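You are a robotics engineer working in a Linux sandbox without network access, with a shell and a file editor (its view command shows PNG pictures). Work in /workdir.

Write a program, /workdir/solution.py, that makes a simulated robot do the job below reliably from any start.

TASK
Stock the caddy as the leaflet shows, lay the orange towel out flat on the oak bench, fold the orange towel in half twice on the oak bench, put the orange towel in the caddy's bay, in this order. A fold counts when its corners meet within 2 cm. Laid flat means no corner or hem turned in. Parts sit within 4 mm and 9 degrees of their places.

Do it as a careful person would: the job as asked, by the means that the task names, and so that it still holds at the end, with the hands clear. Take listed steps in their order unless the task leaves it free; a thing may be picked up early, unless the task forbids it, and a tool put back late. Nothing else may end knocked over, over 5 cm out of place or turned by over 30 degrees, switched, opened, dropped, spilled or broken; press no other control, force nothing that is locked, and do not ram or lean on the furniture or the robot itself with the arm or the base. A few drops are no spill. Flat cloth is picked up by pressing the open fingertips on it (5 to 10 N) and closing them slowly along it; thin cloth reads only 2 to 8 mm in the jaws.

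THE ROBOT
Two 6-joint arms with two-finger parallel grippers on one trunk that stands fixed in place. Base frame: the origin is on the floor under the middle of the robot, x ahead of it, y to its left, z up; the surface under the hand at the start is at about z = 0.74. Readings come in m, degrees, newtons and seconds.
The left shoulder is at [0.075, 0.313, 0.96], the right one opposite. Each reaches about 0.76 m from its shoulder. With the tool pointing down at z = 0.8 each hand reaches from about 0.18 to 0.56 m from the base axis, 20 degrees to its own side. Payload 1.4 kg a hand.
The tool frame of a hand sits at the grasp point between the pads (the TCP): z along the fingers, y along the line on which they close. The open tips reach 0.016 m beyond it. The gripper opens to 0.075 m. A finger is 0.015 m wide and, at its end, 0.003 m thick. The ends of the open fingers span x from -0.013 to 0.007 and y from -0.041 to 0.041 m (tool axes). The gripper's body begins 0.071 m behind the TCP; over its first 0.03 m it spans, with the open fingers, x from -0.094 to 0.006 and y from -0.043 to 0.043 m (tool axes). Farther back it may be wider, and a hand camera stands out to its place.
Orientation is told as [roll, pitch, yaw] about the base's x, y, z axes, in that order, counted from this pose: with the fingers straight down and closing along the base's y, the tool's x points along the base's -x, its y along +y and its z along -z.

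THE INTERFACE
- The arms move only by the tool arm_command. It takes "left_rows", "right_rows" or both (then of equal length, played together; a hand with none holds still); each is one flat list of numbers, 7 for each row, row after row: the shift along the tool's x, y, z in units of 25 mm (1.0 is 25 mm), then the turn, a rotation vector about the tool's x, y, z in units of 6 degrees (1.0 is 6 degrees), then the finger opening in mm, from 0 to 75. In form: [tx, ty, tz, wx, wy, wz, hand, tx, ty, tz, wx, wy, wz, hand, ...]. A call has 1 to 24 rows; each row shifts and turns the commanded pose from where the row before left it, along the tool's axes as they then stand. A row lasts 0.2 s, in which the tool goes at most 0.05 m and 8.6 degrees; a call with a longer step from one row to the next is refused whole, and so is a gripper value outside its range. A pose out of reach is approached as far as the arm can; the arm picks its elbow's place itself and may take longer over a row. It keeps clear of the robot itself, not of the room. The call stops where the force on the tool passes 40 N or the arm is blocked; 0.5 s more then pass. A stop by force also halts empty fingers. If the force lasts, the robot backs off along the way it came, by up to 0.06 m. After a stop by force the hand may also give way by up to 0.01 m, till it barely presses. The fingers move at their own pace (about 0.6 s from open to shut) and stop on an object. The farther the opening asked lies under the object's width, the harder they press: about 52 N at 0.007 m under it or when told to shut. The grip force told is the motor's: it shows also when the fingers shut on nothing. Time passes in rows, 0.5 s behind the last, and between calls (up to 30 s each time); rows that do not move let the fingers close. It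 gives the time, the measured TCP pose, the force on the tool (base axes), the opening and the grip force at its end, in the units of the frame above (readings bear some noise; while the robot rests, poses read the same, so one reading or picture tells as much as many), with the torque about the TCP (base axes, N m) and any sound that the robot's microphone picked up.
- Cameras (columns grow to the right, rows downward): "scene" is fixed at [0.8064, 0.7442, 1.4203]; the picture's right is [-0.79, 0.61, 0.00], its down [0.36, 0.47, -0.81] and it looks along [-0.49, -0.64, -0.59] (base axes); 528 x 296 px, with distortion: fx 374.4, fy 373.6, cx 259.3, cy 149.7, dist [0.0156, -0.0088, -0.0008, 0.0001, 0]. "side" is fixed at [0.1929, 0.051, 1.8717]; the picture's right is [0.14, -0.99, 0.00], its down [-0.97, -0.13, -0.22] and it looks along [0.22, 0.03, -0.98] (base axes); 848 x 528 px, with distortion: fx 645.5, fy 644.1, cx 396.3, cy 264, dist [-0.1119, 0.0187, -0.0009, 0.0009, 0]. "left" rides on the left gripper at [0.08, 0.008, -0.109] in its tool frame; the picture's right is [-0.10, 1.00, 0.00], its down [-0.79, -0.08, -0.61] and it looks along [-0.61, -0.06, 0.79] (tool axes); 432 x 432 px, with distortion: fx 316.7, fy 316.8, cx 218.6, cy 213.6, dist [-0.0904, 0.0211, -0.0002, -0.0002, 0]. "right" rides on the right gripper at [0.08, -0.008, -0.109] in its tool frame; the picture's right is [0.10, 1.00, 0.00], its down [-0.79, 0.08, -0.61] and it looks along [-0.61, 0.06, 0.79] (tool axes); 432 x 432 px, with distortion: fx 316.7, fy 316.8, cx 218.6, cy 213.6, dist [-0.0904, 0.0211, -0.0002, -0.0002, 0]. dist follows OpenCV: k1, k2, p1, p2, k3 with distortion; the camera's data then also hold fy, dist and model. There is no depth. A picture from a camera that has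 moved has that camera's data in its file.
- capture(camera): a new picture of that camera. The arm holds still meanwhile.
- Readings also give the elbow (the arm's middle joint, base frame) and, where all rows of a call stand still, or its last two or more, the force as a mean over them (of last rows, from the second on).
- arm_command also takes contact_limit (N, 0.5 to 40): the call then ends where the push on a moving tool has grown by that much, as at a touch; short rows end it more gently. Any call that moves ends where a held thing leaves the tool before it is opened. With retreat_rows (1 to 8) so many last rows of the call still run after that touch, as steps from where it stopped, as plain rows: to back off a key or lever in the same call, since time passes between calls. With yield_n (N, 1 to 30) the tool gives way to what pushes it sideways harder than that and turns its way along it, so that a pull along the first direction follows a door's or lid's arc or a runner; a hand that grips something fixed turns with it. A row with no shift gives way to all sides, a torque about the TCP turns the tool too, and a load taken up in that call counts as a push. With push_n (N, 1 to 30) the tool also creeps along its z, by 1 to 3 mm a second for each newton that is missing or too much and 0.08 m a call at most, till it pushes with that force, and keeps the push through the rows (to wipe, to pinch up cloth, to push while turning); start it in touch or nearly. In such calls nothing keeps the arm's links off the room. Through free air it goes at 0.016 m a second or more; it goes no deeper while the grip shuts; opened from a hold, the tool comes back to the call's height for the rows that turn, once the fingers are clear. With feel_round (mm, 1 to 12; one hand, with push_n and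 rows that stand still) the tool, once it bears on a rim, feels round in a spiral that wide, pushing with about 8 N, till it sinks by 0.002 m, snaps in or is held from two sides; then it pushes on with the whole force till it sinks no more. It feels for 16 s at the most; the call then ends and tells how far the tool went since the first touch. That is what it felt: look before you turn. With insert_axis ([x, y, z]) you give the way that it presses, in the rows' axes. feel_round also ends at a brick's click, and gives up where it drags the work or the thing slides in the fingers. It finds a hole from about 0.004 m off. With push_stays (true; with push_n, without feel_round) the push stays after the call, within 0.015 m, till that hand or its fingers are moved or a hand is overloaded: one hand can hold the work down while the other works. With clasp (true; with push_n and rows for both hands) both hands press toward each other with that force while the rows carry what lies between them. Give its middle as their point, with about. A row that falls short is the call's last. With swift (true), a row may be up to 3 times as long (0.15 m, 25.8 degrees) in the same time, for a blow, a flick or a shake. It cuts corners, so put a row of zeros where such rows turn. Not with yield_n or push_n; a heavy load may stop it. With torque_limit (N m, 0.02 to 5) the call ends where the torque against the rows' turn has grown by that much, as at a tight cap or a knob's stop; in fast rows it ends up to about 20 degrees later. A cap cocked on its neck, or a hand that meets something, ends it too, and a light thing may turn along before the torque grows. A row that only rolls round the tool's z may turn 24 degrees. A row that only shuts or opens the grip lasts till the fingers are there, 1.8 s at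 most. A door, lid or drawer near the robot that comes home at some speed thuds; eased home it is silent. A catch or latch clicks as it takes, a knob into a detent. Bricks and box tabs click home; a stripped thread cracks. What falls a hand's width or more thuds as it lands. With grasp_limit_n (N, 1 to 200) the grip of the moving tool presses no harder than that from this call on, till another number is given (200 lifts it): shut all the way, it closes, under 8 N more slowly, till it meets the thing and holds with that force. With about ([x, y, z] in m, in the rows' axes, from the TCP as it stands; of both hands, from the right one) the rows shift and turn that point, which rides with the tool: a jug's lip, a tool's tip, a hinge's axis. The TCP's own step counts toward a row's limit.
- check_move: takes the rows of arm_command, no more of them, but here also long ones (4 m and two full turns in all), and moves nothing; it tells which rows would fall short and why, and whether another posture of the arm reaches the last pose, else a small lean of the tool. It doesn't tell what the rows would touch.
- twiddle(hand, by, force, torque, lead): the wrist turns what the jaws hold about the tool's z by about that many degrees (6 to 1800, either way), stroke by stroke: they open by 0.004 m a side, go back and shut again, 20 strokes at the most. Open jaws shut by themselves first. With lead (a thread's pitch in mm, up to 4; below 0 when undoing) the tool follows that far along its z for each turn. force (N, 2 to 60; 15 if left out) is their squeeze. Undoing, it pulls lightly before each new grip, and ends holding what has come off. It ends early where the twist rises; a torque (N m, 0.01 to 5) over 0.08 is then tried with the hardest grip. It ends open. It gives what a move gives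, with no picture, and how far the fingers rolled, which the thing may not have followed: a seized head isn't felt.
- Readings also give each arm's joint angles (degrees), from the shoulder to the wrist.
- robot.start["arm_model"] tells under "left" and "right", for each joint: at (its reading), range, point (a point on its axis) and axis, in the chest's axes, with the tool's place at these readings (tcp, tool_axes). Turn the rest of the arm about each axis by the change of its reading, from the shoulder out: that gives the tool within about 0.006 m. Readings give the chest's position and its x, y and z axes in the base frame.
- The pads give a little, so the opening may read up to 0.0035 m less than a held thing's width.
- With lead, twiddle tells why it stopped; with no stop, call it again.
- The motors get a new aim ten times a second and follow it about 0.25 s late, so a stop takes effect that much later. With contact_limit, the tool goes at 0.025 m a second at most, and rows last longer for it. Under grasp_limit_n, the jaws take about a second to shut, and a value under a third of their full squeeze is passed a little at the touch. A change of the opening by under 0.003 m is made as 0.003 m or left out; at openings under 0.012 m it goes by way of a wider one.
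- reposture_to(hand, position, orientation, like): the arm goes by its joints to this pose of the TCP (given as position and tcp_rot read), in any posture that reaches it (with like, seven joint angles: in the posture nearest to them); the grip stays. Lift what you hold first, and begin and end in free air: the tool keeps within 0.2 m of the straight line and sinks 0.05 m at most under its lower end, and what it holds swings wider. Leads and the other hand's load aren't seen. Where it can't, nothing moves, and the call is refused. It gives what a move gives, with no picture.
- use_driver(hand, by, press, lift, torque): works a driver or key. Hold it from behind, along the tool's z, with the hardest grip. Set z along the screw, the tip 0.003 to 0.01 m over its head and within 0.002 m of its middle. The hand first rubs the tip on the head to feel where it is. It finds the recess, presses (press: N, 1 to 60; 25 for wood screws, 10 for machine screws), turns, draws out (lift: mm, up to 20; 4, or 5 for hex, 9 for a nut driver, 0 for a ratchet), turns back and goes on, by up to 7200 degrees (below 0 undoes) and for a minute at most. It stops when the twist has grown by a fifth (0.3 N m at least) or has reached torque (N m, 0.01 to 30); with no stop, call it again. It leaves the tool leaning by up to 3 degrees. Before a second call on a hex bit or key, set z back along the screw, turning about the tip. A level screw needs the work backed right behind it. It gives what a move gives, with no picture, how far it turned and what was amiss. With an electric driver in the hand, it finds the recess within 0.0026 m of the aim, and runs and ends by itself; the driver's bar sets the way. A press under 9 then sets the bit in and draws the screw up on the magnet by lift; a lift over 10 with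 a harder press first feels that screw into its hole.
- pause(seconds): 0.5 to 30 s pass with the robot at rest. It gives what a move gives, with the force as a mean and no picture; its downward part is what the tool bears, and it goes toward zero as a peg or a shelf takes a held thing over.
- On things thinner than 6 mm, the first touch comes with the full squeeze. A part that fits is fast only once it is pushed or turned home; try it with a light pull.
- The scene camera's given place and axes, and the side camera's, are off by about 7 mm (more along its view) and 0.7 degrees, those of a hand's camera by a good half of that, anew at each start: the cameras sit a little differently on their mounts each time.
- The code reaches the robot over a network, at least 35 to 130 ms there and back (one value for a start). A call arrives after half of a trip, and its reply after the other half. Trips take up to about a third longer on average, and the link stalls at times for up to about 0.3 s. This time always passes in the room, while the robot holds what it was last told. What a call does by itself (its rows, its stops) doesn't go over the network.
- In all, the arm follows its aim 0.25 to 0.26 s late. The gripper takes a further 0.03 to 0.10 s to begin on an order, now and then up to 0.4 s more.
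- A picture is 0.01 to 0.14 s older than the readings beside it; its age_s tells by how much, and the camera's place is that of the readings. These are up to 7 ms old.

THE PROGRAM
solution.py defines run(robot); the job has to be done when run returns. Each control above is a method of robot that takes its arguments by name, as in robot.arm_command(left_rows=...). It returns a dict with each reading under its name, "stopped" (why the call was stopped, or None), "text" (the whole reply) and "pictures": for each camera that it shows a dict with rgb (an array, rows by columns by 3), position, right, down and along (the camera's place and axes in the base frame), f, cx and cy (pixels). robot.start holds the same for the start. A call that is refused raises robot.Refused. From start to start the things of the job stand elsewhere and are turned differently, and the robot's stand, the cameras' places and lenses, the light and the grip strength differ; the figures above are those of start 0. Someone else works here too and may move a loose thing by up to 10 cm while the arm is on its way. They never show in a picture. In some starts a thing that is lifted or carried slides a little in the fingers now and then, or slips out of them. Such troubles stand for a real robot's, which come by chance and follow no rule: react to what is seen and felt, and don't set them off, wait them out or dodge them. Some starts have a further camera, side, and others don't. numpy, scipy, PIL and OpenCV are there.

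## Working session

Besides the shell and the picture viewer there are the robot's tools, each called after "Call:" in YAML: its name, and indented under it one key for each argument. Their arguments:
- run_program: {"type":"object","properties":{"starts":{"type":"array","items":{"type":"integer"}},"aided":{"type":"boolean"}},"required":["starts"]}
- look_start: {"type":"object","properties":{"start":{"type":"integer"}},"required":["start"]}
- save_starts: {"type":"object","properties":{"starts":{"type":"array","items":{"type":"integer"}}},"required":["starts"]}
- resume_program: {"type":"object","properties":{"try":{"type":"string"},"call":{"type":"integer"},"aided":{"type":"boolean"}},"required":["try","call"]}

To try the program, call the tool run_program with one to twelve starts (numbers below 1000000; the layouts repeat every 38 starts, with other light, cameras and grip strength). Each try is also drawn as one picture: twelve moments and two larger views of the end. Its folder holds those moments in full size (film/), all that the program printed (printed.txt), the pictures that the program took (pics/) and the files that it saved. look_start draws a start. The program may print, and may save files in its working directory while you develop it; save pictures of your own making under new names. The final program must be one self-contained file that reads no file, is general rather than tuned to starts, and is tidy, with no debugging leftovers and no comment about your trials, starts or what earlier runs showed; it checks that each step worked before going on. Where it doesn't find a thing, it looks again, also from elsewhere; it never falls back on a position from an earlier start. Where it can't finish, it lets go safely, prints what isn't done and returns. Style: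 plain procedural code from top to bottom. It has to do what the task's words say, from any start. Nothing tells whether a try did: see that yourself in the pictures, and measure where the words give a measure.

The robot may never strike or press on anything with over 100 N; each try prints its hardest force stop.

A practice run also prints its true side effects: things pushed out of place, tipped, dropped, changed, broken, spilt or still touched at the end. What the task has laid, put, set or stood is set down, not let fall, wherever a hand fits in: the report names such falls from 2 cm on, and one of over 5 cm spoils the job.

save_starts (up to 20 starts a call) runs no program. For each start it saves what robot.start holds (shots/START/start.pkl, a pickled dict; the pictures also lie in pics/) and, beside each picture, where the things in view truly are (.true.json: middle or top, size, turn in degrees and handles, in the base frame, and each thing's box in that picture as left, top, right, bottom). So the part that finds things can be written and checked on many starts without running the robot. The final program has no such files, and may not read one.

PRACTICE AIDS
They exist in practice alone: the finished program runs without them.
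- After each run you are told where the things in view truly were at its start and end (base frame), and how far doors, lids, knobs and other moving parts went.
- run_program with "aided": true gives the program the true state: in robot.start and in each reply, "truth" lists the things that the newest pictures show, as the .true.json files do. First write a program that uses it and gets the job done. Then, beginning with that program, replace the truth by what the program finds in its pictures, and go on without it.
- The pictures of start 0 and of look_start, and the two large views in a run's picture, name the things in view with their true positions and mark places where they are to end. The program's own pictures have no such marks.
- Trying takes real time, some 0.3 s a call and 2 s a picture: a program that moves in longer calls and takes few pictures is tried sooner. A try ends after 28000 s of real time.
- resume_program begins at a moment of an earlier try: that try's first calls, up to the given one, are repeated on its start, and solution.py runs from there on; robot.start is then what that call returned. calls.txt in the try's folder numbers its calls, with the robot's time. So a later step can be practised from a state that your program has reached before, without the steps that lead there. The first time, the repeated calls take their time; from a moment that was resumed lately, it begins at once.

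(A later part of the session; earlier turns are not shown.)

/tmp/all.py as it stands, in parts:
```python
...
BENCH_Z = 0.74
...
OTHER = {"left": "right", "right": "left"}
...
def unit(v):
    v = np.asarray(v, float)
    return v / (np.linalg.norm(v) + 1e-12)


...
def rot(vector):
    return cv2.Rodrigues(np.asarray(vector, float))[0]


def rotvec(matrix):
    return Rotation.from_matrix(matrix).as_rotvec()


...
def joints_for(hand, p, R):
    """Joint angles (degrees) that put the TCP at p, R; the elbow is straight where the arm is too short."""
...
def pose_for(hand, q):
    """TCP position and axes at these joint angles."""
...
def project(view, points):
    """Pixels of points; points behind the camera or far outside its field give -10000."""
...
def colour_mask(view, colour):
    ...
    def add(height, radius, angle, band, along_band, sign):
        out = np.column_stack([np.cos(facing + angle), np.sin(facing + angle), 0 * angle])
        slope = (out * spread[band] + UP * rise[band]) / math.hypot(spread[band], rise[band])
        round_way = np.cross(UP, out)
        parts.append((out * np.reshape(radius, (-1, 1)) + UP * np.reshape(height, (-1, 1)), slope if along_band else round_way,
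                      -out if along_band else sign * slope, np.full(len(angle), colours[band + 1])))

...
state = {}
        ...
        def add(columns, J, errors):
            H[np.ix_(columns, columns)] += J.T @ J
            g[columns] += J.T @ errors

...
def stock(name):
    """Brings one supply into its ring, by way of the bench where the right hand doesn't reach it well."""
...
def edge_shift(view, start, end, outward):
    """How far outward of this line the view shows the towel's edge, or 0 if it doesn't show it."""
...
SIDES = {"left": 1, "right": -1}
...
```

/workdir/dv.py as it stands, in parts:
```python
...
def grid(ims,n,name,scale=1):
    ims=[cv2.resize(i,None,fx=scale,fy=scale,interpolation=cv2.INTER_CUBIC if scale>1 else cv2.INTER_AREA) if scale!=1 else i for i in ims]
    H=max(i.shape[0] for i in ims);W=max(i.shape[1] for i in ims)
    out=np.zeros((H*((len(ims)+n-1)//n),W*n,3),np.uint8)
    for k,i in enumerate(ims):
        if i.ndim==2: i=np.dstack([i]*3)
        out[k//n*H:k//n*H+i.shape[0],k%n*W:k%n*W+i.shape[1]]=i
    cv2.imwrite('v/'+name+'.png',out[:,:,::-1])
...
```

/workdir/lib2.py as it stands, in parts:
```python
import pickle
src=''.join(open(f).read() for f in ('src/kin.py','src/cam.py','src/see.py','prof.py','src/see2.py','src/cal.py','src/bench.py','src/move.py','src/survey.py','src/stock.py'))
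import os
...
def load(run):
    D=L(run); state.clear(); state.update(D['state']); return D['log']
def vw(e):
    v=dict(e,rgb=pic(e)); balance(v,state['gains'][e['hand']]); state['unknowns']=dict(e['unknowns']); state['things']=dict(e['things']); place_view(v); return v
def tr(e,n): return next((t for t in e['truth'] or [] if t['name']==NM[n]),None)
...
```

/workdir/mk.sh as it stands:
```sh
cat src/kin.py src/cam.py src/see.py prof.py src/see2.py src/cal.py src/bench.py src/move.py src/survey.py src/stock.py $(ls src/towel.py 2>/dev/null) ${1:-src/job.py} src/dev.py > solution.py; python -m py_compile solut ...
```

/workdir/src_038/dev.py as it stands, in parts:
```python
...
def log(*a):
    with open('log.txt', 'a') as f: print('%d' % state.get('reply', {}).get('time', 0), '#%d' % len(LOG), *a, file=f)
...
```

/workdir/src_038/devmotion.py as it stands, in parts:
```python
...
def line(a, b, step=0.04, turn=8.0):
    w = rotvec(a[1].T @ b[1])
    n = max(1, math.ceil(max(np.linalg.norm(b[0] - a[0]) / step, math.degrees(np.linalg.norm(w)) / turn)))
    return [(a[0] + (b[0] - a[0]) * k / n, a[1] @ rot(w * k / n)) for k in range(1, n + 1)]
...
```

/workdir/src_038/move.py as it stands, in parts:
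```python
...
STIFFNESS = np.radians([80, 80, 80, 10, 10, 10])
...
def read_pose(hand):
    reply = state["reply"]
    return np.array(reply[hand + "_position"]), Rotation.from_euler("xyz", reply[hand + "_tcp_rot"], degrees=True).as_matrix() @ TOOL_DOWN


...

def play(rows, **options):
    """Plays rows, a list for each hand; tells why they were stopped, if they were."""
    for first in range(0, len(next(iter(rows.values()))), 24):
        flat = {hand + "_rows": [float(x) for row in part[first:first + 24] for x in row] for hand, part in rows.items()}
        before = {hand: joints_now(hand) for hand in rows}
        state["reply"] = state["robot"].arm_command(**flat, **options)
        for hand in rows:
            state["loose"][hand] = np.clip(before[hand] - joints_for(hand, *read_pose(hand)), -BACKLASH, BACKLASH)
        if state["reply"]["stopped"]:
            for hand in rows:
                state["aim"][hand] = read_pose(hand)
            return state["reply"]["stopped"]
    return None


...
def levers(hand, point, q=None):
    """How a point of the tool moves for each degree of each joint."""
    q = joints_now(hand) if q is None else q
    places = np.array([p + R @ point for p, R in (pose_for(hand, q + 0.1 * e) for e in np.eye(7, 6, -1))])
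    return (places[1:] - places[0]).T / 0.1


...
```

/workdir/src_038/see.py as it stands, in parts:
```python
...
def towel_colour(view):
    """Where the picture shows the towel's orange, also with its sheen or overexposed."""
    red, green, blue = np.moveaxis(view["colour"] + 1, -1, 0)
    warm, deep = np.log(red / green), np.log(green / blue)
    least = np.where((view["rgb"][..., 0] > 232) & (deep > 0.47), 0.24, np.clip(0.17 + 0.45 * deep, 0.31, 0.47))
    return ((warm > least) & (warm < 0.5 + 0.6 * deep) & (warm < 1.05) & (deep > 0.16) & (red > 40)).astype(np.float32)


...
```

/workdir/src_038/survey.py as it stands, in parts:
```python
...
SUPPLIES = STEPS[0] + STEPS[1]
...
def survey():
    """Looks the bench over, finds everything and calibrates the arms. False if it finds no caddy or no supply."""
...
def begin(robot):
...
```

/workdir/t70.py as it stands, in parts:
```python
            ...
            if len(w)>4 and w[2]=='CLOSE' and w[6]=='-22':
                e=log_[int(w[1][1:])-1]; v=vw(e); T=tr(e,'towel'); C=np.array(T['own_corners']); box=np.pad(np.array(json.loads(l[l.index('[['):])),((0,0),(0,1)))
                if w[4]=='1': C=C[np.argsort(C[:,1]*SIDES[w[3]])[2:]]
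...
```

```bash
cd /workdir && python t68.py 034 035 038 2>&1 | cut -c1-220 | head -70; grep -h "out of reach" runs/038_start*/log.txt | cut -c1-330 | head -8
```

```text
034  78 l w10.3 R[9, 18]   L[10, 4]    | over[-12, -5]  low[0, 0]    rel[-1, -3]  | 2-1[8, 15]   3-4[21, 8]    place[27, 11]   D48 z[3, 8, 3, 27]
034  79 l w10.2 R[1, 13]   L[14, 3]    | over[-11, 0]   low[2, 0]    rel[0, 0]    | 2-1[1, 14]   3-4[18, 6]    place[8, -5]    D19 z[3, 9, 14, 26]
034  82 l w 9.5 R[-2, 5]   L[11, 7]    | over[-9, -1]   low[0, -1]   rel[-1, 1]   | 2-1[-3, 5]   3-4[14, 10]   place[10, 9]    D23 z[3, 9, 16, 23]
034  83 l w 7.3 R[1, 5]    L[8, 1]     | over[-13, -4]  low[2, 0]    rel[1, -1]   | 2-1[2, 5]    3-4[15, 1]    place[19, 8]    D29 z[3, 8, 14, 25]
034  83 l w 8.8 R[-2, 18]  L[5, 3]     | over[-11, -2]  low[8, 0]    rel[-1, 1]   | 2-1[0, 19]   3-4[15, -1]   place[-1, 1]    D19 z[5, 9, 24, 35]
034  84 r w 7.1 R[4, 14]   L[18, -8]   | over[-11, 0]   low[0, 1]    rel[2, -3]   | 2-1[9, 8]    3-4[9, -3]    place[6, 5]     D16 z[3, 9, 14, 24]
034  85 l w 6.4 R[1, 3]    L[1, -27]   | over[-7, 1]    low[3, 1]    rel[6, -4]   | 2-1[0, 3]    3-4[136, -125] place[-88, 45]  D190 z[-2, 5, -1, 22]
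034  89 l w 8.5 R[3, 3]    L[9, 3]     | over[-10, -3]  low[3, 0]    rel[2, 0]    | 2-1[4, 2]    3-4[13, 8]    place[5, 3]     D15 z[3, 8, 12, 22]
034  90 l w 6.8 R[-4, 12]  L[16, -7]   | over[-7, -3]   low[0, 0]    rel[0, -3]   | 2-1[-2, 11]  3-4[5, -5]    place[0, 2]     D11 z[3, 9, 15, 33]
034  96 l w 9.6 R[2, 4]    L[13, -3]   | over[-11, -3]  low[4, 0]    rel[1, 0]    | 2-1[2, 3]    3-4[16, 3]    place[5, 3]     D16 z[3, 9, 16, 22]
034  98 l w 8.0 R[-10, 1]  L[5, -1]    | over[-14, -7]  low[1, 0]    rel[1, 0]    | 2-1[-5, 1]   3-4[26, 0]    place[1, 6]     D26 z[3, 9, 17, 31]
035 129 l w 8.0 R[-9, 17]  L[9, 2]     | over[-34, -9]  low[0, 0]    rel[-1, -3]  | 2-1[-3, 15]  3-4[26, 2]    place[3, 2]     D26 z[5, 9, 4, 39]
035 130 l w 8.7 R[-3, 2]   L[10, 2]    | over[-36, -14] low[0, 0]    rel[16, 1]   | 2-1[-1, 2]   3-4[20, 2]    place[2, 9]     D20 z[3, 9, 24, 25]
035 132 l w 9.9 R[2, 16]   L[11, 10]   | over[-26, -10] low[0, 0]    rel[2, 0]    | 2-1[2, 16]   3-4[14, 12]   place[6, 0]     D20 z[-1, 9, 15, 19]
035 133 l w 6.6 R[6, 2]    L[12, 1]    | over[-37, -12] low[0, 0]    rel[3, -8]   | 2-1[7, 3]    3-4[23, 5]    place[11, 9]    D29 z[3, 7, 7, 32]
035 137 l w 8.7 R[1, 5]    L[9, 10]    | over[-31, -13] low[0, 0]    rel[-6, -7]  | 2-1[0, 3]    3-4[19, 5]    place[3, 9]     D20 z[5, 10, 8, 33]
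035 138 l w12.4 R[-6, -1]  L[8, 0]     | over[-27, -9]  low[0, 0]    rel[7, 5]    | 2-1[-3, -2]  3-4[25, 9]    place[4, -1]    D26 z[3, 8, 17, 22]
035 144 l w 8.7 R[-5, 1]   L[7, 18]    | over[-17, -7]  low[0, 0]    rel[0, 0]    | 2-1[-5, 2]   3-4[28, 11]   place[-5, 19]   D30 z[4, 10, 18, 19]
035 151 l w 6.3 R[9, 9]    L[15, 6]    | over[-28, -9]  low[0, 0]    rel[7, 6]    | 2-1[5, 8]    3-4[25, 21]   place[-9, 0]    D33 z[3, 9, 16, 19]
038 152 r w 6.5 R[8, -15]  L[20, -8]   | over[-4, 2]    low[0, 0]    rel[0, -3]   | 2-1[3, -18]  3-4[9, -8]    place[-6, -14]  D26 z[3, 33, 39, 34]
038 172 l w 9.0 R[4, 4]    L[2, 14]    | over[-6, -2]   low[1, 0]    rel[2, -6]   | 2-1[0, 1]    3-4[16, 15]   place[-1, -3]   D22 z[-8, 5, 15, 17]
038 174 l w 7.6 R[0, 1]    L[9, 4]     | over[-8, -3]   low[0, 0]    rel[2, 0]    | 2-1[5, 2]    3-4[16, 6]    place[11, -11]  D22 z[3, 8, 11, 18]
038 176 r w 4.9 R[11, 1]   L[20, -5]   | over[-27, 3]   low[0, 0]    rel[0, 0]    | 2-1[10, 0]   3-4[6, -9]    place[5, 4]     D13 z[3, 8, 13, 31]
624 #85 move r 7  [ 0.2999 -0.118   0.8568] [-1.2 -0.1 65.6] 72.4  right hand out of reach, approached as far as the arm can: row 2 (row 2: the arm would meet the robot's body; short by 0.012 m and 0.0 degrees)
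646 #87 move r 6  [ 0.3004 -0.1174  0.8449] [-0.4  1.6 54.5] 72.4  right hand out of reach, approached as far as the arm can: row 2 (row 2: the arm would meet the robot's body; short by 0.007 m and 0.0 degrees)
664 #89 move r 7  [ 0.2989 -0.1202  0.8569] [-2.2 -2.4 66.4] 72.1  right hand out of reach, approached as far as the arm can: row 2 (row 2: the arm would meet the robot's body; short by 0.013 m and 0.0 degrees)
681 #91 move r 7  [ 0.2996 -0.12    0.8576] [-0.7  0.1 67.4] 72.1  right hand out of reach, approached as far as the arm can: row 1 (row 1: the arm would meet the robot's body; short by 0.004 m and 0.0 degrees)
699 #93 move r 6  [ 0.3001 -0.1202  0.8408] [-1.2 -2.2 50.4] 72.4  right hand out of reach, approached as far as the arm can: row 3 (row 3: the arm would meet the robot's body; short by 0.017 m and 0.0 degrees)
717 #95 move r 7  [ 0.2996 -0.1212  0.8569] [-1.6 -3.1 66.4] 71.7  right hand out of reach, approached as far as the arm can: row 2 (row 2: the arm would meet the robot's body; short by 0.013 m and 0.0 degrees)
735 #97 move r 6  [ 0.2987 -0.1193  0.8584] [-2.5 -1.5 67.8] 72.1  right hand out of reach, approached as far as the arm can: row 1 (row 1: the arm would meet the robot's body; short by 0.007 m and 1.0 degrees)
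752 #99 move r 7  [ 0.3003 -0.1197  0.8568] [-0.6 -2.2 66.2] 72.1  right hand out of reach, approached as far as the arm can: row 2 (row 2: the arm would meet the robot's body; short by 0.013 m and 0.0 degrees)
```

```bash
cd /workdir && cat > t72.py <<'E'
import sys,re,glob,json,numpy as np
np.set_printoptions(suppress=True,linewidth=200)
def nums(s): return np.array([float(x) for x in re.findall(r'-?\d+\.?\d*(?:e-?\d+)?',s)])
def C(l): return np.array(json.loads(re.search(r'\[\[.*?\]\]',l).group(0)))
for run in sys.argv[1:]:
  for f in sorted(glob.glob('runs/%s_start*/log.txt'%run), key=lambda s:int(re.search(r'start(\d+)',s).group(1))):
    s=int(re.search(r'start(\d+)',f).group(1)); on=False
    for l in open(f):
        w=l.split()
        if len(w)<3 or not w[0].isdigit(): continue
        if w[2]=='fold2':
            c0=last; o=np.argsort(c0[:,1]); R,Lf=o[:2],o[2:]
            L1,L2=R[np.argsort(c0[R,2])]; L4,L3=Lf[np.argsort(c0[Lf,2])]; order=[L1,L2,L3,L4]
            way=(c0[R].mean(0)-c0[Lf].mean(0))*[1,1,0]; way/=np.linalg.norm(way); on=True; lat=np.array([-way[1],way[0],0]); st={}; M=np.array([way,lat]).T; felt=None; down=None; ed=[]
        elif w[2]=='closed' and on: wd=nums(' '.join(w[4:]))[9]*1000; hand=w[3][0]
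        elif w[2]=='holds' and on: felt=nums(l[l.index('array'):])
        elif w[2]=='down' and on: down=nums(' '.join(w[4:]))
        elif w[2]=='edge' and on: ed.append('/'.join(w[3:]))
        elif w[2]=='TOWEL':
            last=C(l)
            if on:
                st[w[3]]=last[order]@M
                if w[3]=='seen':
                    on=False
                    if felt is None or down is None or np.abs(st['seen'][2]-st['seen'][0]).max()>100: continue
                    o=(felt[:3]*1000-c0[L4])@M; d=down[:3]*1000@M; exp=d-o*[-1,1]
                    low=st.get('down'); sil=np.array([low[:2,0].max(),low[:2,1].min()])
                    r=lambda x: str(np.round(x).astype(int).tolist())
                    print('%s %3d %s w%4.1f o%-10s aimed%-10s slip4 %-10s slip3 %-10s low moved %-9s yaw %4.0f->%4.0f (way %3.0f) tilt %2.0f->%2.0f lean %3.0f dz %2.0f miss%s'%(run,s,hand,wd,r(o),r(exp-sil),r(st['seen'][3]-exp),r(st['seen'][2]-exp-(c0[L3]-c0[L4])@M*[-1,1]),r((st['seen'][:2]-low[:2]).mean(0)),felt[3],down[3],np.degrees(np.arctan2(way[1],way[0]))+90,felt[4],down[4],down[5],down[2]*1000-740,r((down[:3]-down[6:9])*1000@M)),ed)
E
python t72.py 034 035 038
```

```text
034  78 l w10.3 o[51, 46]   aimed[18, 6]    slip4 [-7, 7]    slip3 [24, 12]   low moved [-1, -3]  yaw    1->  12 (way   2) tilt -6->-6 lean  -0 dz 27 miss[0, 2] ['16/10/-0.006']
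034  79 l w10.2 o[52, 76]   aimed[11, -1]   slip4 [-13, 0]   slip3 [19, 3]    low moved [0, 0]    yaw   -1->  -1 (way  -1) tilt 12->24 lean  21 dz 25 miss[1, -1] ['13/13/-0.007']
034  82 l w 9.5 o[47, 79]   aimed[11, 0]    slip4 [-9, 7]    slip3 [15, 10]   low moved [-1, 1]   yaw   -2->  -2 (way  -1) tilt 12->12 lean  35 dz 27 miss[-1, 0] ['10/10/-0.0042']
034  83 l w 7.3 o[48, 58]   aimed[18, 5]    slip4 [-6, 4]    slip3 [17, 4]    low moved [1, -1]   yaw    1->   1 (way   1) tilt 12->12 lean   0 dz 28 miss[0, 1] ['16/13/-0.0054']
034  83 l w 8.8 o[49, 57]   aimed[7, 4]     slip4 [-16, 8]   slip3 [4, 4]     low moved [-1, 1]   yaw   -1->  -2 (way  -1) tilt 12->18 lean  12 dz 24 miss[0, 0] ['13/10/-0.0057']
034  84 r w 7.1 o[58, 65]   aimed[13, 11]   slip4 [-12, -1]  slip3 [15, 4]    low moved [2, -3]   yaw   -4->  -3 (way  -3) tilt 36->19 lean  35 dz 24 miss[0, 0] ['9/9/-0.0083']
034  85 l w 6.4 o[36, 63]   aimed[-2, 14]   slip4 [-149, 92] slip3 [-11, -5]  low moved [6, -4]   yaw  -10-> -11 (way -10) tilt 12->35 lean  21 dz 31 miss[0, 0] ['11/11/-0.0102']
034  89 l w 8.5 o[46, 56]   aimed[7, 0]     slip4 [-8, 0]    slip3 [14, 5]    low moved [2, 0]    yaw    1->   2 (way   2) tilt 12->12 lean  12 dz 27 miss[-2, 0] ['16/13/-0.0063']
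034  90 l w 6.8 o[51, 41]   aimed[9, 8]     slip4 [-12, 0]   slip3 [9, 2]     low moved [0, -3]   yaw   -0->   0 (way  -0) tilt 12->11 lean  21 dz 26 miss[0, 0] ['15/12/-0.004']
034  96 l w 9.6 o[45, 43]   aimed[8, 4]     slip4 [-11, -1]  slip3 [18, 5]    low moved [1, 0]    yaw   -5->  -4 (way  -5) tilt 12->12 lean  35 dz 28 miss[0, 2] ['13/10/-0.0056']
034  98 l w 8.0 o[44, 42]   aimed[7, 7]     slip4 [-21, 0]   slip3 [10, 1]    low moved [1, 0]    yaw  -19->   5 (way  -6) tilt 12->12 lean  34 dz 28 miss[1, 0] ['15/8/-0.0096']
035 129 l w 8.0 o[42, 36]   aimed[-3, 9]    slip4 [-8, -3]   slip3 [27, -2]   low moved [1, -2]   yaw    8->   9 (way   8) tilt  6->12 lean  22 dz 26 miss[-1, -1] ['16/16/-0.0312', '16/16/-0.0009']
035 130 l w 8.7 o[49, 38]   aimed[5, 10]    slip4 [1, 1]     slip3 [31, 1]    low moved [15, 1]   yaw   -6->  -6 (way  -5) tilt 12-> 0 lean  22 dz 25 miss[0, -1] ['16/16/-0.0305', '16/16/-0.0001']
035 132 l w 9.9 o[47, 44]   aimed[6, 6]     slip4 [-8, -4]   slip3 [17, -2]   low moved [1, 0]    yaw  -10-> -10 (way  -9) tilt 12->-0 lean  11 dz 28 miss[-1, -1] ['15/13/-0.0247', '16/13/-0.0']
035 133 l w 6.6 o[47, 38]   aimed[5, 15]    slip4 [-6, -11]  slip3 [29, -8]   low moved [2, -4]   yaw    1->   1 (way   1) tilt 12->13 lean  22 dz 27 miss[0, 0] ['16/16/-0.0325', '16/16/-0.0006']
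035 137 l w 8.7 o[39, 33]   aimed[-2, 7]    slip4 [-11, -5]  slip3 [17, -10]  low moved [-6, -7]  yaw  -11->  12 (way  -0) tilt 12->12 lean  21 dz 27 miss[0, -1] ['16/12/-0.0257', '16/13/-0.0006']
035 138 l w12.4 o[43, 47]   aimed[-4, -4]   slip4 [-5, 0]    slip3 [28, 9]    low moved [1, 0]    yaw    3->   3 (way   4) tilt  0-> 0 lean  11 dz 28 miss[-1, 1] ['16/11/-0.0233', '16/12/0.0014']
035 144 l w 8.7 o[45, 44]   aimed[-3, 4]    slip4 [-18, 10]  slip3 [16, 3]    low moved [0, -1]   yaw    1->   1 (way  -1) tilt 12->12 lean  21 dz 26 miss[0, 1] ['16/16/-0.0128', '16/16/-0.0002']
035 151 l w 6.3 o[47, 42]   aimed[-3, -2]   slip4 [-23, -7]  slip3 [17, 8]    low moved [-2, -2]  yaw    6->   6 (way   6) tilt 12->36 lean  21 dz 25 miss[0, 1] ['16/15/-0.0272', '16/15/-0.0']
038 152 r w 6.5 o[44, 78]   aimed[15, 3]    slip4 [-31, -7]  slip3 [-2, -6]   low moved [-1, -2]  yaw   21->  -3 (way  10) tilt 36->12 lean   0 dz 29 miss[-1, 1] ['4/4/-0.0087', '0/0', '12/12/0.0068', '0/0']
038 172 l w 9.0 o[58, 42]   aimed[8, -8]    slip4 [-18, -2]  slip3 [0, -1]    low moved [0, 0]    yaw  -10-> -10 (way -11) tilt 12->11 lean  34 dz 26 miss[1, 0] ['14/14/-0.0054', '6/6/0.0102', '16/16/0.0019', '15/15/0.0026']
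038 174 l w 7.6 o[62, 44]   aimed[8, -10]   slip4 [-7, -4]   slip3 [19, -2]   low moved [0, 0]    yaw   -8->  -8 (way  -8) tilt 12->-0 lean  21 dz 30 miss[-1, -1] ['15/15/-0.0063', '13/13/0.008', '16/16/0.0006', '15/15/-0.0001']
038 176 r w 4.9 o[47, 85]   aimed[7, -2]    slip4 [-11, 11]  slip3 [15, 7]    low moved [0, 0]    yaw   18->  -7 (way   6) tilt 30->18 lean  12 dz 26 miss[-2, 1] ['4/4/-0.023', '0/0', '8/8/0.0003', '0/0']
```

```bash
cd /workdir && python - <<'E'
import re
p='src/see.py'; s=open(p).read()
s=s.replace('''np.clip(0.17 + 0.45 * deep, 0.31, 0.47))
''','''np.clip(0.17 + 0.45 * deep, 0.31, 0.47)) + np.interp(red, (70, 150), (0.14, 0))
''')
s=s.replace('''"""Where the picture shows the towel's orange, also with its sheen or overexposed."""''','''"""Where the picture shows the towel's orange, also with its sheen or overexposed. Oak in the shade comes near it."""''')
open(p,'w').write(s)
E
cat > t73.py <<'E'
from lib2 import *
import sys,re,json,glob,pickle
def Cs(l): return np.array(json.loads(re.search(r'\[\[.*?\]\]',l).group(0)))
if not os.path.exists('/tmp/ed.pkl'):
  S=[]
  for f in sorted(glob.glob('runs/03[458]_start*/log.txt')):
    s=f.split('/')[1]; log_=load(s); done=set(); stage=0
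    for l in open(f):
        w=l.split()
        if len(w)<3 or not w[0].isdigit(): continue
        if w[2]=='TOWEL': last=Cs(l)/1000
        if w[2]=='shape': box=np.pad(Cs(l),((0,0),(0,1)))
        if w[2] in('fold1','fold2'): stage=int(w[2][-1]); c0=last; b0=box
        if w[2]=='edge' and int(w[1][1:]) not in done:
            n=int(w[1][1:]); done.add(n); e=log_[n-1]; v=vw(e); T=tr(e,'towel')
            if not T: continue
            C=np.array(T['own_corners']); hand=e['hand']
            if stage==2: idx=np.argsort(c0[:,1])[:2]; k=np.argmin(b0@[1,1,0])
            else:
                near=np.argsort(c0[:,0])[:2]; idx=near[[np.argmax(c0[near,1]*SIDES[hand])]]; k=np.argmin(b0@[1,-SIDES[hand],0])
            ways=[unit(b0[k]-b0[k-1]),unit(b0[k]-b0[(k+1)%4])]; ways.sort(key=lambda u: abs(u[0]))
            S.append((s,stage,hand,{k:x for k,x in v.items() if k not in('png','truth','things','hsv','masks')},C[idx],ways))
  pickle.dump(S,open('/tmp/ed.pkl','wb'))
S=pickle.load(open('/tmp/ed.pkl','rb'))
R=[]
for s,stage,hand,v,C,ways in S:
    v['masks']={}; out=[]
    for i in (0,1):
        u,w=ways[i],ways[1-i]
        corner=C[np.argmax(C@u)].copy(); corner+=w*((C@w).max()-corner@w); corner[2]=BENCH_Z+0.003*stage
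        sh=edge_shift(v,corner-0.008*w,corner-0.045*w,u)
        d=v['t']-corner; tan=d@u/d[2]
        out.append((sh*1000,tan))
        if sh: R.append((stage,i,sh*1000,tan,v['tool'][0][2]))
    if stage==2: print(s,stage,hand,'z%.3f'%v['tool'][0][2],np.round(out,2).tolist())
R=np.array(R)
for st in(1,2):
  for i in(0,1):
    r=R[(R[:,0]==st)&(R[:,1]==i)]; ok=np.abs(r[:,2]-np.median(r[:,2]))<7
    A=np.column_stack([np.ones(len(r)),r[:,3],np.abs(r[:,3])])[ok]; c=np.linalg.lstsq(A,r[ok,2],rcond=None)[0]
    print(st,i,len(r),ok.sum(),'mean %.1f sd %.1f'%(r[ok,2].mean(),r[ok,2].std()),c.round(1),(r[ok,2]-A@c).std().round(1),'tan',r[:,3].min().round(2),r[:,3].max().round(2))
E
python t73.py
```

```text
034_start78 2 left z0.828 [[7.73, -0.37], [0.38, 0.09]]
034_start79 2 left z0.822 [[4.17, -0.26], [0.0, 0.21]]
034_start82 2 left z0.827 [[0.0, -0.16], [0.0, 0.14]]
034_start83 2 left z0.828 [[9.39, -0.38], [0.0, 0.14]]
034_start83 2 left z0.824 [[5.5, -0.33], [0.0, 0.41]]
034_start84 2 right z0.823 [[0.0, -0.12], [0.0, 0.21]]
034_start85 2 left z0.822 [[0.0, -0.45], [0.0, 0.62]]
034_start89 2 left z0.828 [[3.94, -0.25], [0.0, 0.3]]
034_start90 2 left z0.824 [[0.13, -0.31], [2.44, 0.37]]
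034_start96 2 left z0.826 [[5.2, -0.14], [1.5, 0.34]]
034_start98 2 left z0.827 [[0.63, -0.01], [2.5, 0.33]]
035_start129 2 left z0.817 [[0.5, -0.17], [3.44, 0.41]]
035_start129 2 left z0.788 [[-0.44, -0.15], [3.44, 0.43]]
035_start130 2 left z0.812 [[3.9, -0.08], [1.44, 0.13]]
035_start130 2 left z0.782 [[3.37, -0.08], [1.75, 0.19]]
035_start132 2 left z0.826 [[1.92, -0.2], [-0.5, 0.06]]
035_start132 2 left z0.791 [[3.65, -0.21], [0.38, 0.12]]
035_start133 2 left z0.816 [[7.17, -0.16], [1.88, 0.37]]
035_start133 2 left z0.786 [[5.43, -0.17], [1.57, 0.41]]
035_start137 2 left z0.823 [[4.3, -0.08], [0.69, 0.41]]
035_start137 2 left z0.790 [[3.1, 0.01], [0.0, 0.41]]
035_start138 2 left z0.823 [[1.71, -0.23], [-0.37, 0.1]]
035_start138 2 left z0.790 [[1.71, -0.1], [1.31, 0.28]]
035_start144 2 left z0.824 [[2.69, -0.23], [1.81, 0.23]]
035_start144 2 left z0.790 [[2.0, -0.17], [2.38, 0.38]]
035_start151 2 left z0.811 [[4.88, -0.65], [7.14, 1.26]]
035_start151 2 left z0.788 [[4.35, -0.44], [4.38, 0.97]]
038_start152 2 right z0.830 [[0.0, -0.04], [0.0, -0.02]]
038_start152 2 right z0.800 [[17.58, -0.42], [0.0, 0.17]]
038_start172 2 left z0.825 [[3.4, -0.19], [3.57, 0.39]]
038_start172 2 left z0.789 [[1.88, 0.01], [4.81, 0.5]]
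038_start174 2 left z0.828 [[1.05, -0.13], [1.63, 0.27]]
038_start174 2 left z0.793 [[0.19, 0.06], [1.63, 0.26]]
038_start176 2 right z0.833 [[0.0, -0.11], [0.0, 0.21]]
038_start176 2 right z0.803 [[5.79, -0.26], [0.0, 0.24]]
1 0 142 142 mean 1.3 sd 2.0 [-0.2 -4.4  7.6] 1.9 tan -0.12 1.13
1 1 148 146 mean 2.8 sd 2.1 [ 1.4 -1.1  1.1] 2.1 tan -1.81 -0.08
2 0 30 29 mean 3.4 sd 2.4 [  2.2 -18.1 -11.3] 2.1 tan -0.65 0.06
2 1 24 24 mean 2.0 sd 1.7 [0.  2.8 2.8] 1.0 tan 0.06 1.26
```

```bash
cd /workdir && cat > t74.py <<'E'
from lib2 import *
import sys,pickle
S=pickle.load(open('/tmp/ed.pkl','rb')); ims=[]
S=[x for x in S if x[1]==2]
for k in map(int,sys.argv[1:]):
    s,stage,hand,v,C,ways=S[k]; v['masks']={}
    im=np.clip(v['colour'],0,255).astype(np.uint8).copy(); m=colour_mask(v,'orange')>0.5
    e=m^ndimage.binary_erosion(m); im[e]=(0,0,255); c=v['clear']>0.99; im[c^ndimage.binary_erosion(c)]=(255,255,0)
    for i in (0,1):
        u,w=ways[i],ways[1-i]
        corner=C[np.argmax(C@u)].copy(); corner+=w*((C@w).max()-corner@w); corner[2]=BENCH_Z+0.003*stage
        a,b=project(v,np.array([corner-0.008*w,corner-0.045*w])).astype(int); cv2.line(im,tuple(a),tuple(b),(0,255,0),1)
    cv2.putText(im,s,(2,12),0,0.45,(255,0,255),1); ims.append(im)
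grid(ims,4,'a')
E
python t74.py 0 1 2 3 5 7 29 30 31 33 35 14
```

```text
Traceback (most recent call last):
  File "/workdir/t74.py", line 6, in <module>
    s,stage,hand,v,C,ways=S[k]; v['masks']={}
                          ~^^^
IndexError: list index out of range
```

View /workdir/v/a.png

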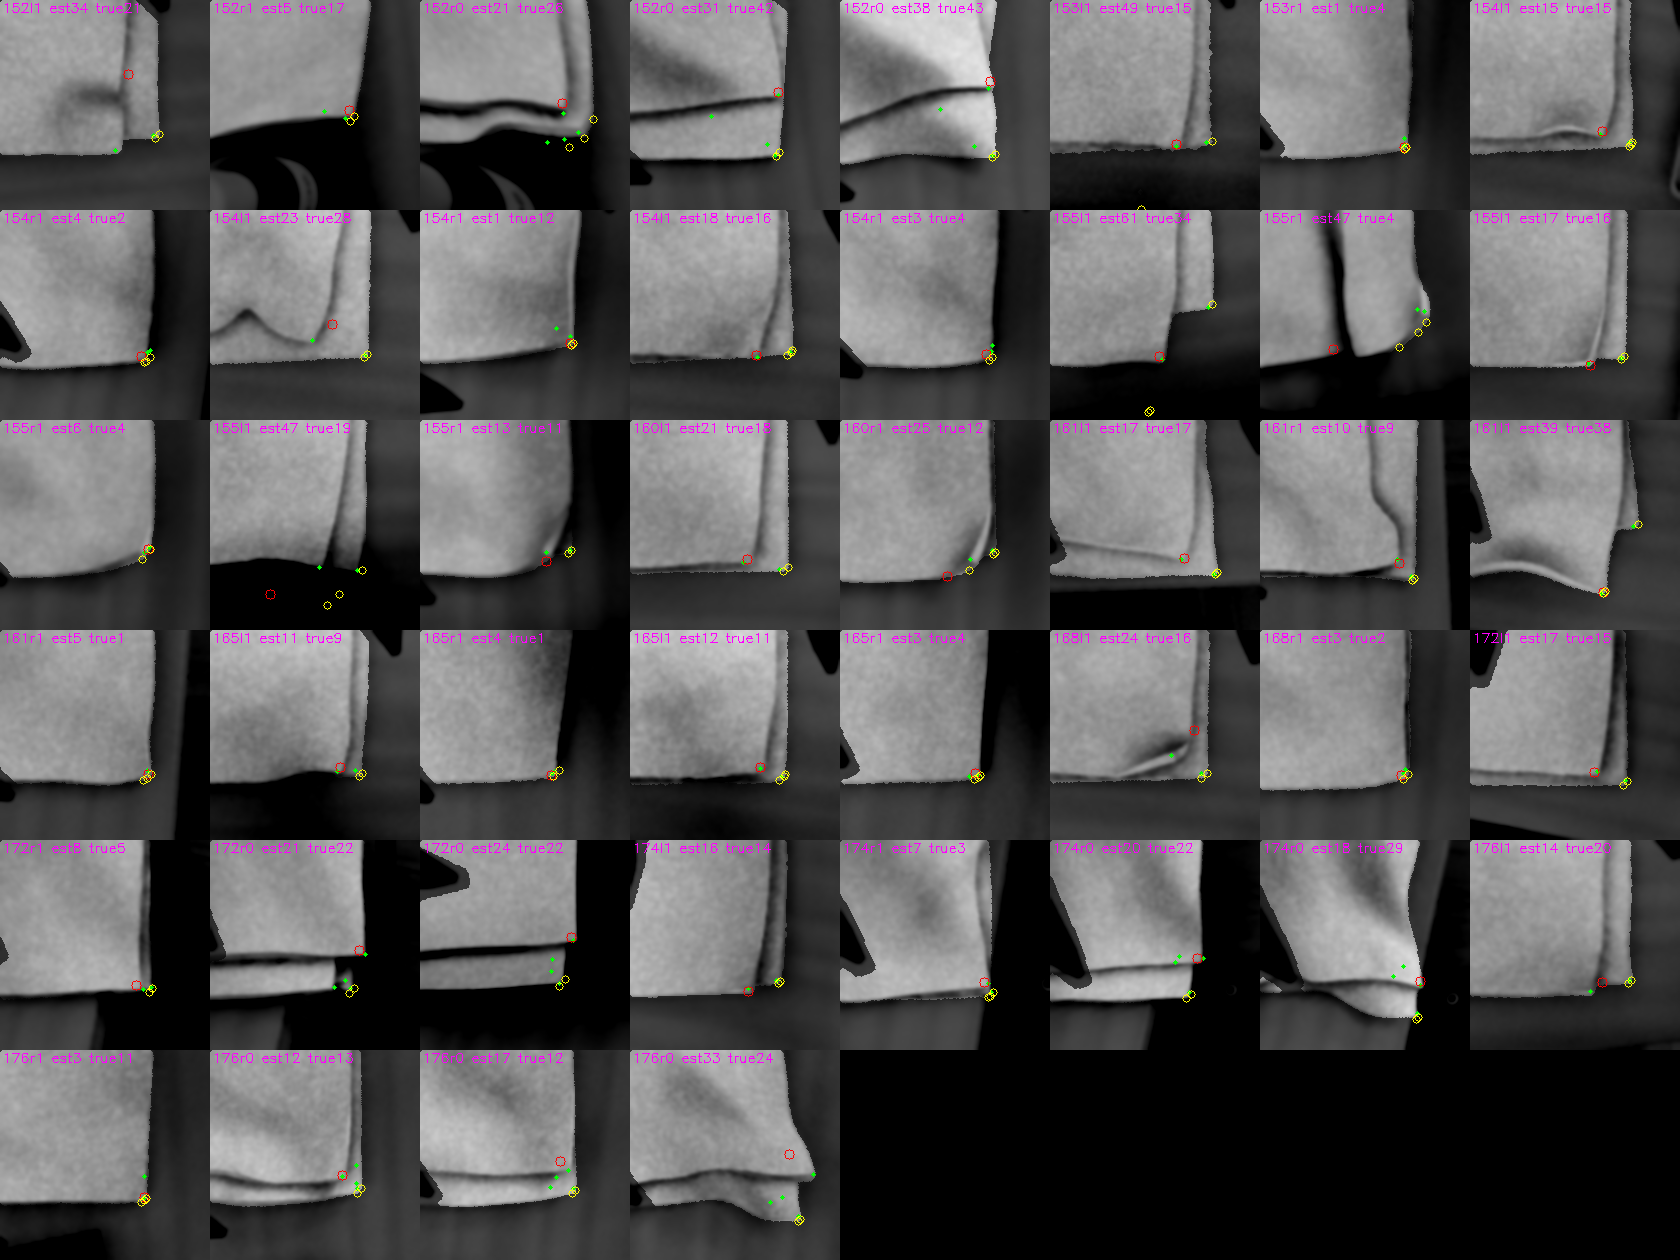

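```bash
cd /workdir && python t74.py 0 1 2 3 5 7 27 28 30 31 34 14
```

```text
(no output)
```

View /workdir/v/a.png

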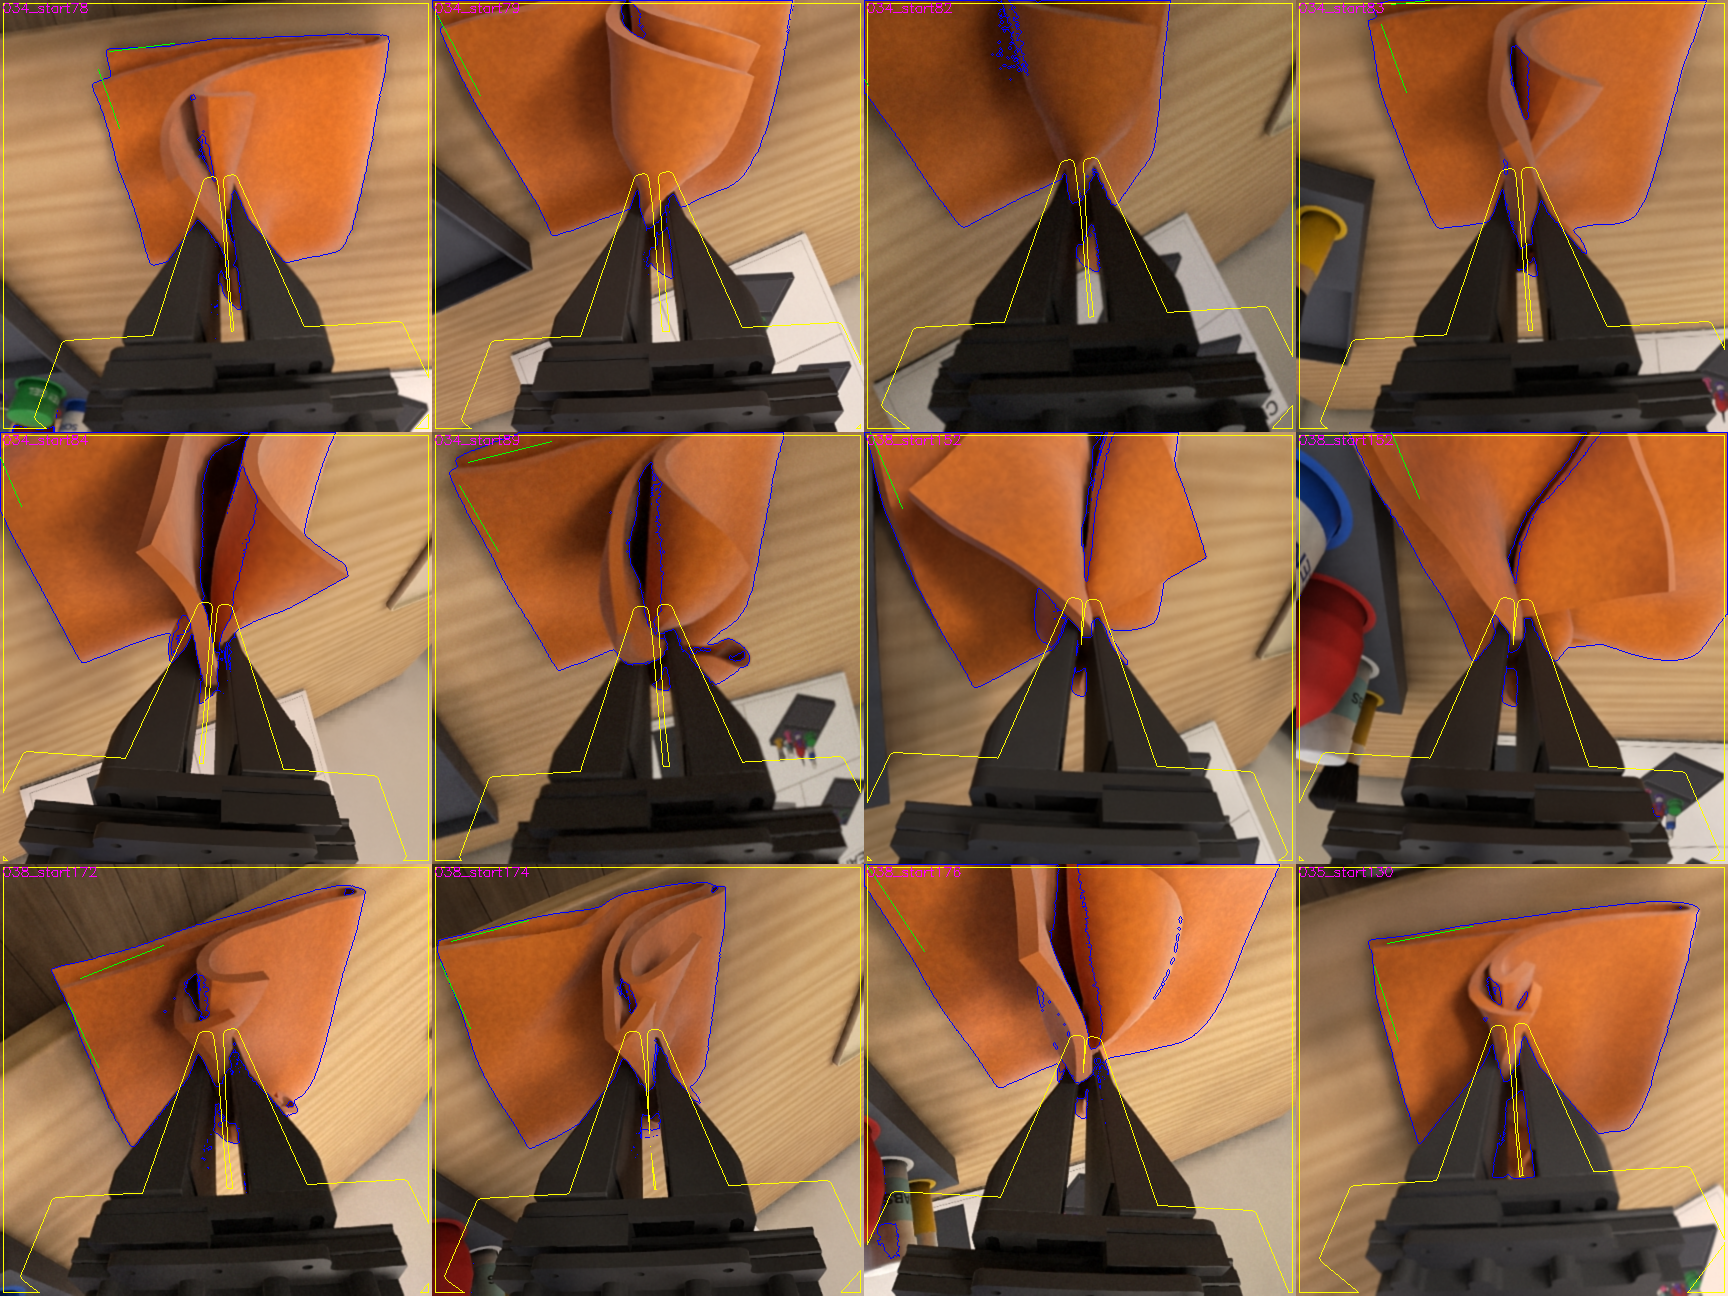

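```bash
cd /workdir && python - <<'E'
p='src/move.py'; s=open(p).read()
s=s.replace('''def play(rows, **options):''','''def find_aim(hand):
    """The commanded pose as the motors' torque tells it, for when the robot has chosen it by itself."""
    q, (_, R) = joints_for(hand, *read_pose(hand)), read_pose(hand)
    axes = np.array([rotvec(pose_for(hand, q + 0.1 * e)[1] @ R.T) for e in np.eye(6)]) / 0.1
    torques = state["reply"][hand + "_contact_force"] @ levers(hand, np.zeros(3), q) + axes @ state["reply"][hand + "_moment"]
    return pose_for(hand, q - np.degrees(torques) / STIFFNESS)


def play(rows, **options):''')
open(p,'w').write(s)
E
cat > /tmp/exp_aim.py <<'E'
def run(robot):
    begin(robot)
    exact = {h: read_pose(h) for h in OTHER}
    orig = robot.arm_command
    class W:
        start = robot.start
        def capture(self, **k): return robot.capture(**k)
        def arm_command(self, **k):
            r = orig(**k)
            state['reply'] = r
            for h in OTHER:
                rows = np.reshape(k.get(h + '_rows', []), (-1, 7))
                p, R = exact[h]
                for row in rows:
                    p = p + R @ row[:3] * 0.025; R = R @ rot(np.radians(row[3:6] * 6))
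                exact[h] = p, R
                if len(rows):
                    f = find_aim(h); rp = read_pose(h)
                    log('AIM', h[0], 'read', np.round((rp[0] - p) * 1000, 1), 'found', np.round((f[0] - p) * 1000, 1), np.round(np.degrees(rotvec(f[1] @ R.T)), 1), 'q', np.round(joints_for(h, *f) - joints_for(h, p, R), 2), 'dq', np.round(joints_for(h, *rp) - joints_for(h, p, R), 2), r[h + '_contact_force'], r['stopped'], 'reach' in r['text'])
            return r
    state['robot'] = W()
    if survey():
        stock(SUPPLIES[0])
E
sh mk.sh /tmp/exp_aim.py; sed -n 1,60p src/survey.py | head -80
```

```text
# ---------------------------------------------------------------- finding things

STEPS = [("yellow", "white", "red", "blue"), ("pink", "purple", "green")]
SUPPLIES = STEPS[0] + STEPS[1]
# Places (x, y to the hand's own side, z, yaw to that side, tilt) from which the two hands look over the bench.
OUTLOOKS = [(0.27, 0.34, 0.98, 5, 0), (0.43, 0.33, 0.98, 0, 10), (0.42, 0.16, 0.97, -15, 10), (0.27, 0.17, 0.99, -25, -5)]
MORE_OUTLOOKS = [(0.25, 0.42, 0.98, 30, 0), (0.4, 0.44, 0.98, 15, 15), (0.33, 0.25, 0.98, -60, -10), (0.33, 0.3, 0.98, 60, -10)]


def hole_of(name, caddy=None):
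    caddy = caddy or state["things"]["caddy"]
    return caddy["at"] + caddy["axes"] @ [RINGS[name][0], RINGS[name][1], 0]


def level_at(point):
    """The height of what a thing stands on there."""
    for name, half, level in (("tray", TRAY_HALF, TRAY_FLOOR), ("caddy", CADDY_HALF, CADDY_FLOOR)):
        thing = state["things"].get(name)
        if thing and (np.abs((point - thing["at"]) @ thing["axes"])[:2] < half).all():
            return level
    return BENCH_Z if "tray" in state["things"] else TRAY_FLOOR


def is_ring(view, thing):
    """Whether what looks like this supply is only its ring on the caddy."""
    if "caddy" not in state["things"]:
        return False
    spots = on_level(view, project(view, thing["at"] + UP * np.array([[0.02], [0.04], [0.06]])), CADDY_TOP)
    return np.linalg.norm(spots - hole_of(thing["name"]), axis=1).min() < 0.035


def spot(view, name, slack=0.3, anywhere=True):
    """The caddy or a standing supply as this view shows it: where it was known to be, else anywhere."""
    others = [thing for thing in state["things"].values() if thing["name"] in PROFILES]
    known, seen = state["things"].get(name), None
    if known and name == "caddy":
        seen = fit_thing(view, known, freedom(0.01, 0.003 * slack, slack, 3), others, (9, 6, 3, 2.5, 2))
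        seen = seen if seen and seen["match"] > 0.55 and len(seen["edges"][0]) >= 40 else None
    elif known:
        seen = fit_thing(view, known, freedom(0.01, 0.002 * slack, slack, 0), others)
        seen = seen if seen and seen["match"] > 0.5 and seen["whole"] > 0.2 and fill_of(view, seen) > 0.25 else None
    if seen or not anywhere:
        return seen
    if name == "caddy":
        return find_caddy(view, others, slack)
    seen = find_standing(view, name, level_at(known["at"]) if known else TRAY_FLOOR, others, slack)
    if seen and abs(level_at(seen["at"]) - seen["at"][2]) > 0.0015 and slack < 1:
        seen = find_standing(view, name, level_at(seen["at"]), others, slack)
    return seen if seen and not is_ring(view, seen) and abs(seen["at"][1]) < 0.6 else None


def upright(seen):
    """The thing as it must truly stand: level, on what is under it."""
    name = seen["name"]
    return {"name": name, "at": np.array([*seen["at"][:2], CADDY_TOP if name == "caddy" else level_at(seen["at"])]),
            "axes": rot(UP * math.radians(bearing(seen["axes"][:, 0]))) if name == "caddy" else np.eye(3)}
```

Call:
run_program:
  starts: [0]
  aided: true

```text
start 0: the program ran to its end; ended at 127 s after 84 calls; force stops 0; side effects: none; picture: runs/039_start0/film.png
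truly, at the start (base frame, m): grey cleaning caddy middle [0.407, -0.29, 0.754], turned -10.0 degrees; blue screen spray middle [0.515, 0.417, 0.808], turned -93.0 degrees; red air blower middle [0.44, 0.419, 0.808], turned -93.0 degrees; white swab tube middle [0.446, 0.347, 0.787], turned -93.0 degrees; yellow key brush middle [0.605, 0.29, 0.794], turned 172.0 degrees; green gel tub middle [0.345, 0.425, 0.772], turned -93.0 degrees; purple lube bottle middle [0.318, 0.354, 0.786], turned -93.0 degrees; pink keycap puller middle [0.381, 0.351, 0.798], turned -93.0 degrees; orange towel middle [0.464, 0.112, 0.758], its own corners [[0.428, 0.151, 0.743], [0.353, 0.051, 0.75], [0.599, 0.05, 0.743], [0.55, 0.24, 0.744]], 38% lying open; oak bench top [0.607, 0.03, 0.74], turned -90.0 degrees; caddy's bay top [0.396, -0.347, 0.746], turned -10.0 degrees; beige supplies tray middle [0.418, 0.387, 0.746], turned -93.0 degrees
truly, at the end (base frame, m): grey cleaning caddy middle [0.407, -0.29, 0.754], turned -10.0 degrees; blue screen spray middle [0.515, 0.417, 0.808], turned -93.0 degrees; red air blower middle [0.44, 0.419, 0.808], turned -93.0 degrees; white swab tube middle [0.446, 0.347, 0.787], turned -93.0 degrees; yellow key brush middle [0.523, -0.176, 0.8], turned 88.0 degrees; green gel tub middle [0.345, 0.425, 0.772], turned -93.0 degrees; purple lube bottle middle [0.318, 0.354, 0.786], turned -93.0 degrees; pink keycap puller middle [0.381, 0.351, 0.798], turned -93.0 degrees; orange towel middle [0.464, 0.112, 0.758], its own corners [[0.428, 0.151, 0.743], [0.353, 0.051, 0.75], [0.599, 0.05, 0.743], [0.55, 0.24, 0.744]], 38% lying open; oak bench top [0.607, 0.03, 0.74], turned -90.0 degrees; caddy's bay top [0.396, -0.347, 0.746], turned -10.0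 degrees; beige supplies tray middle [0.418, 0.387, 0.746], turned -93.0 degrees; caddy leaflet middle [0.763, 0.069, 0.873], turned -91.0 degrees
```

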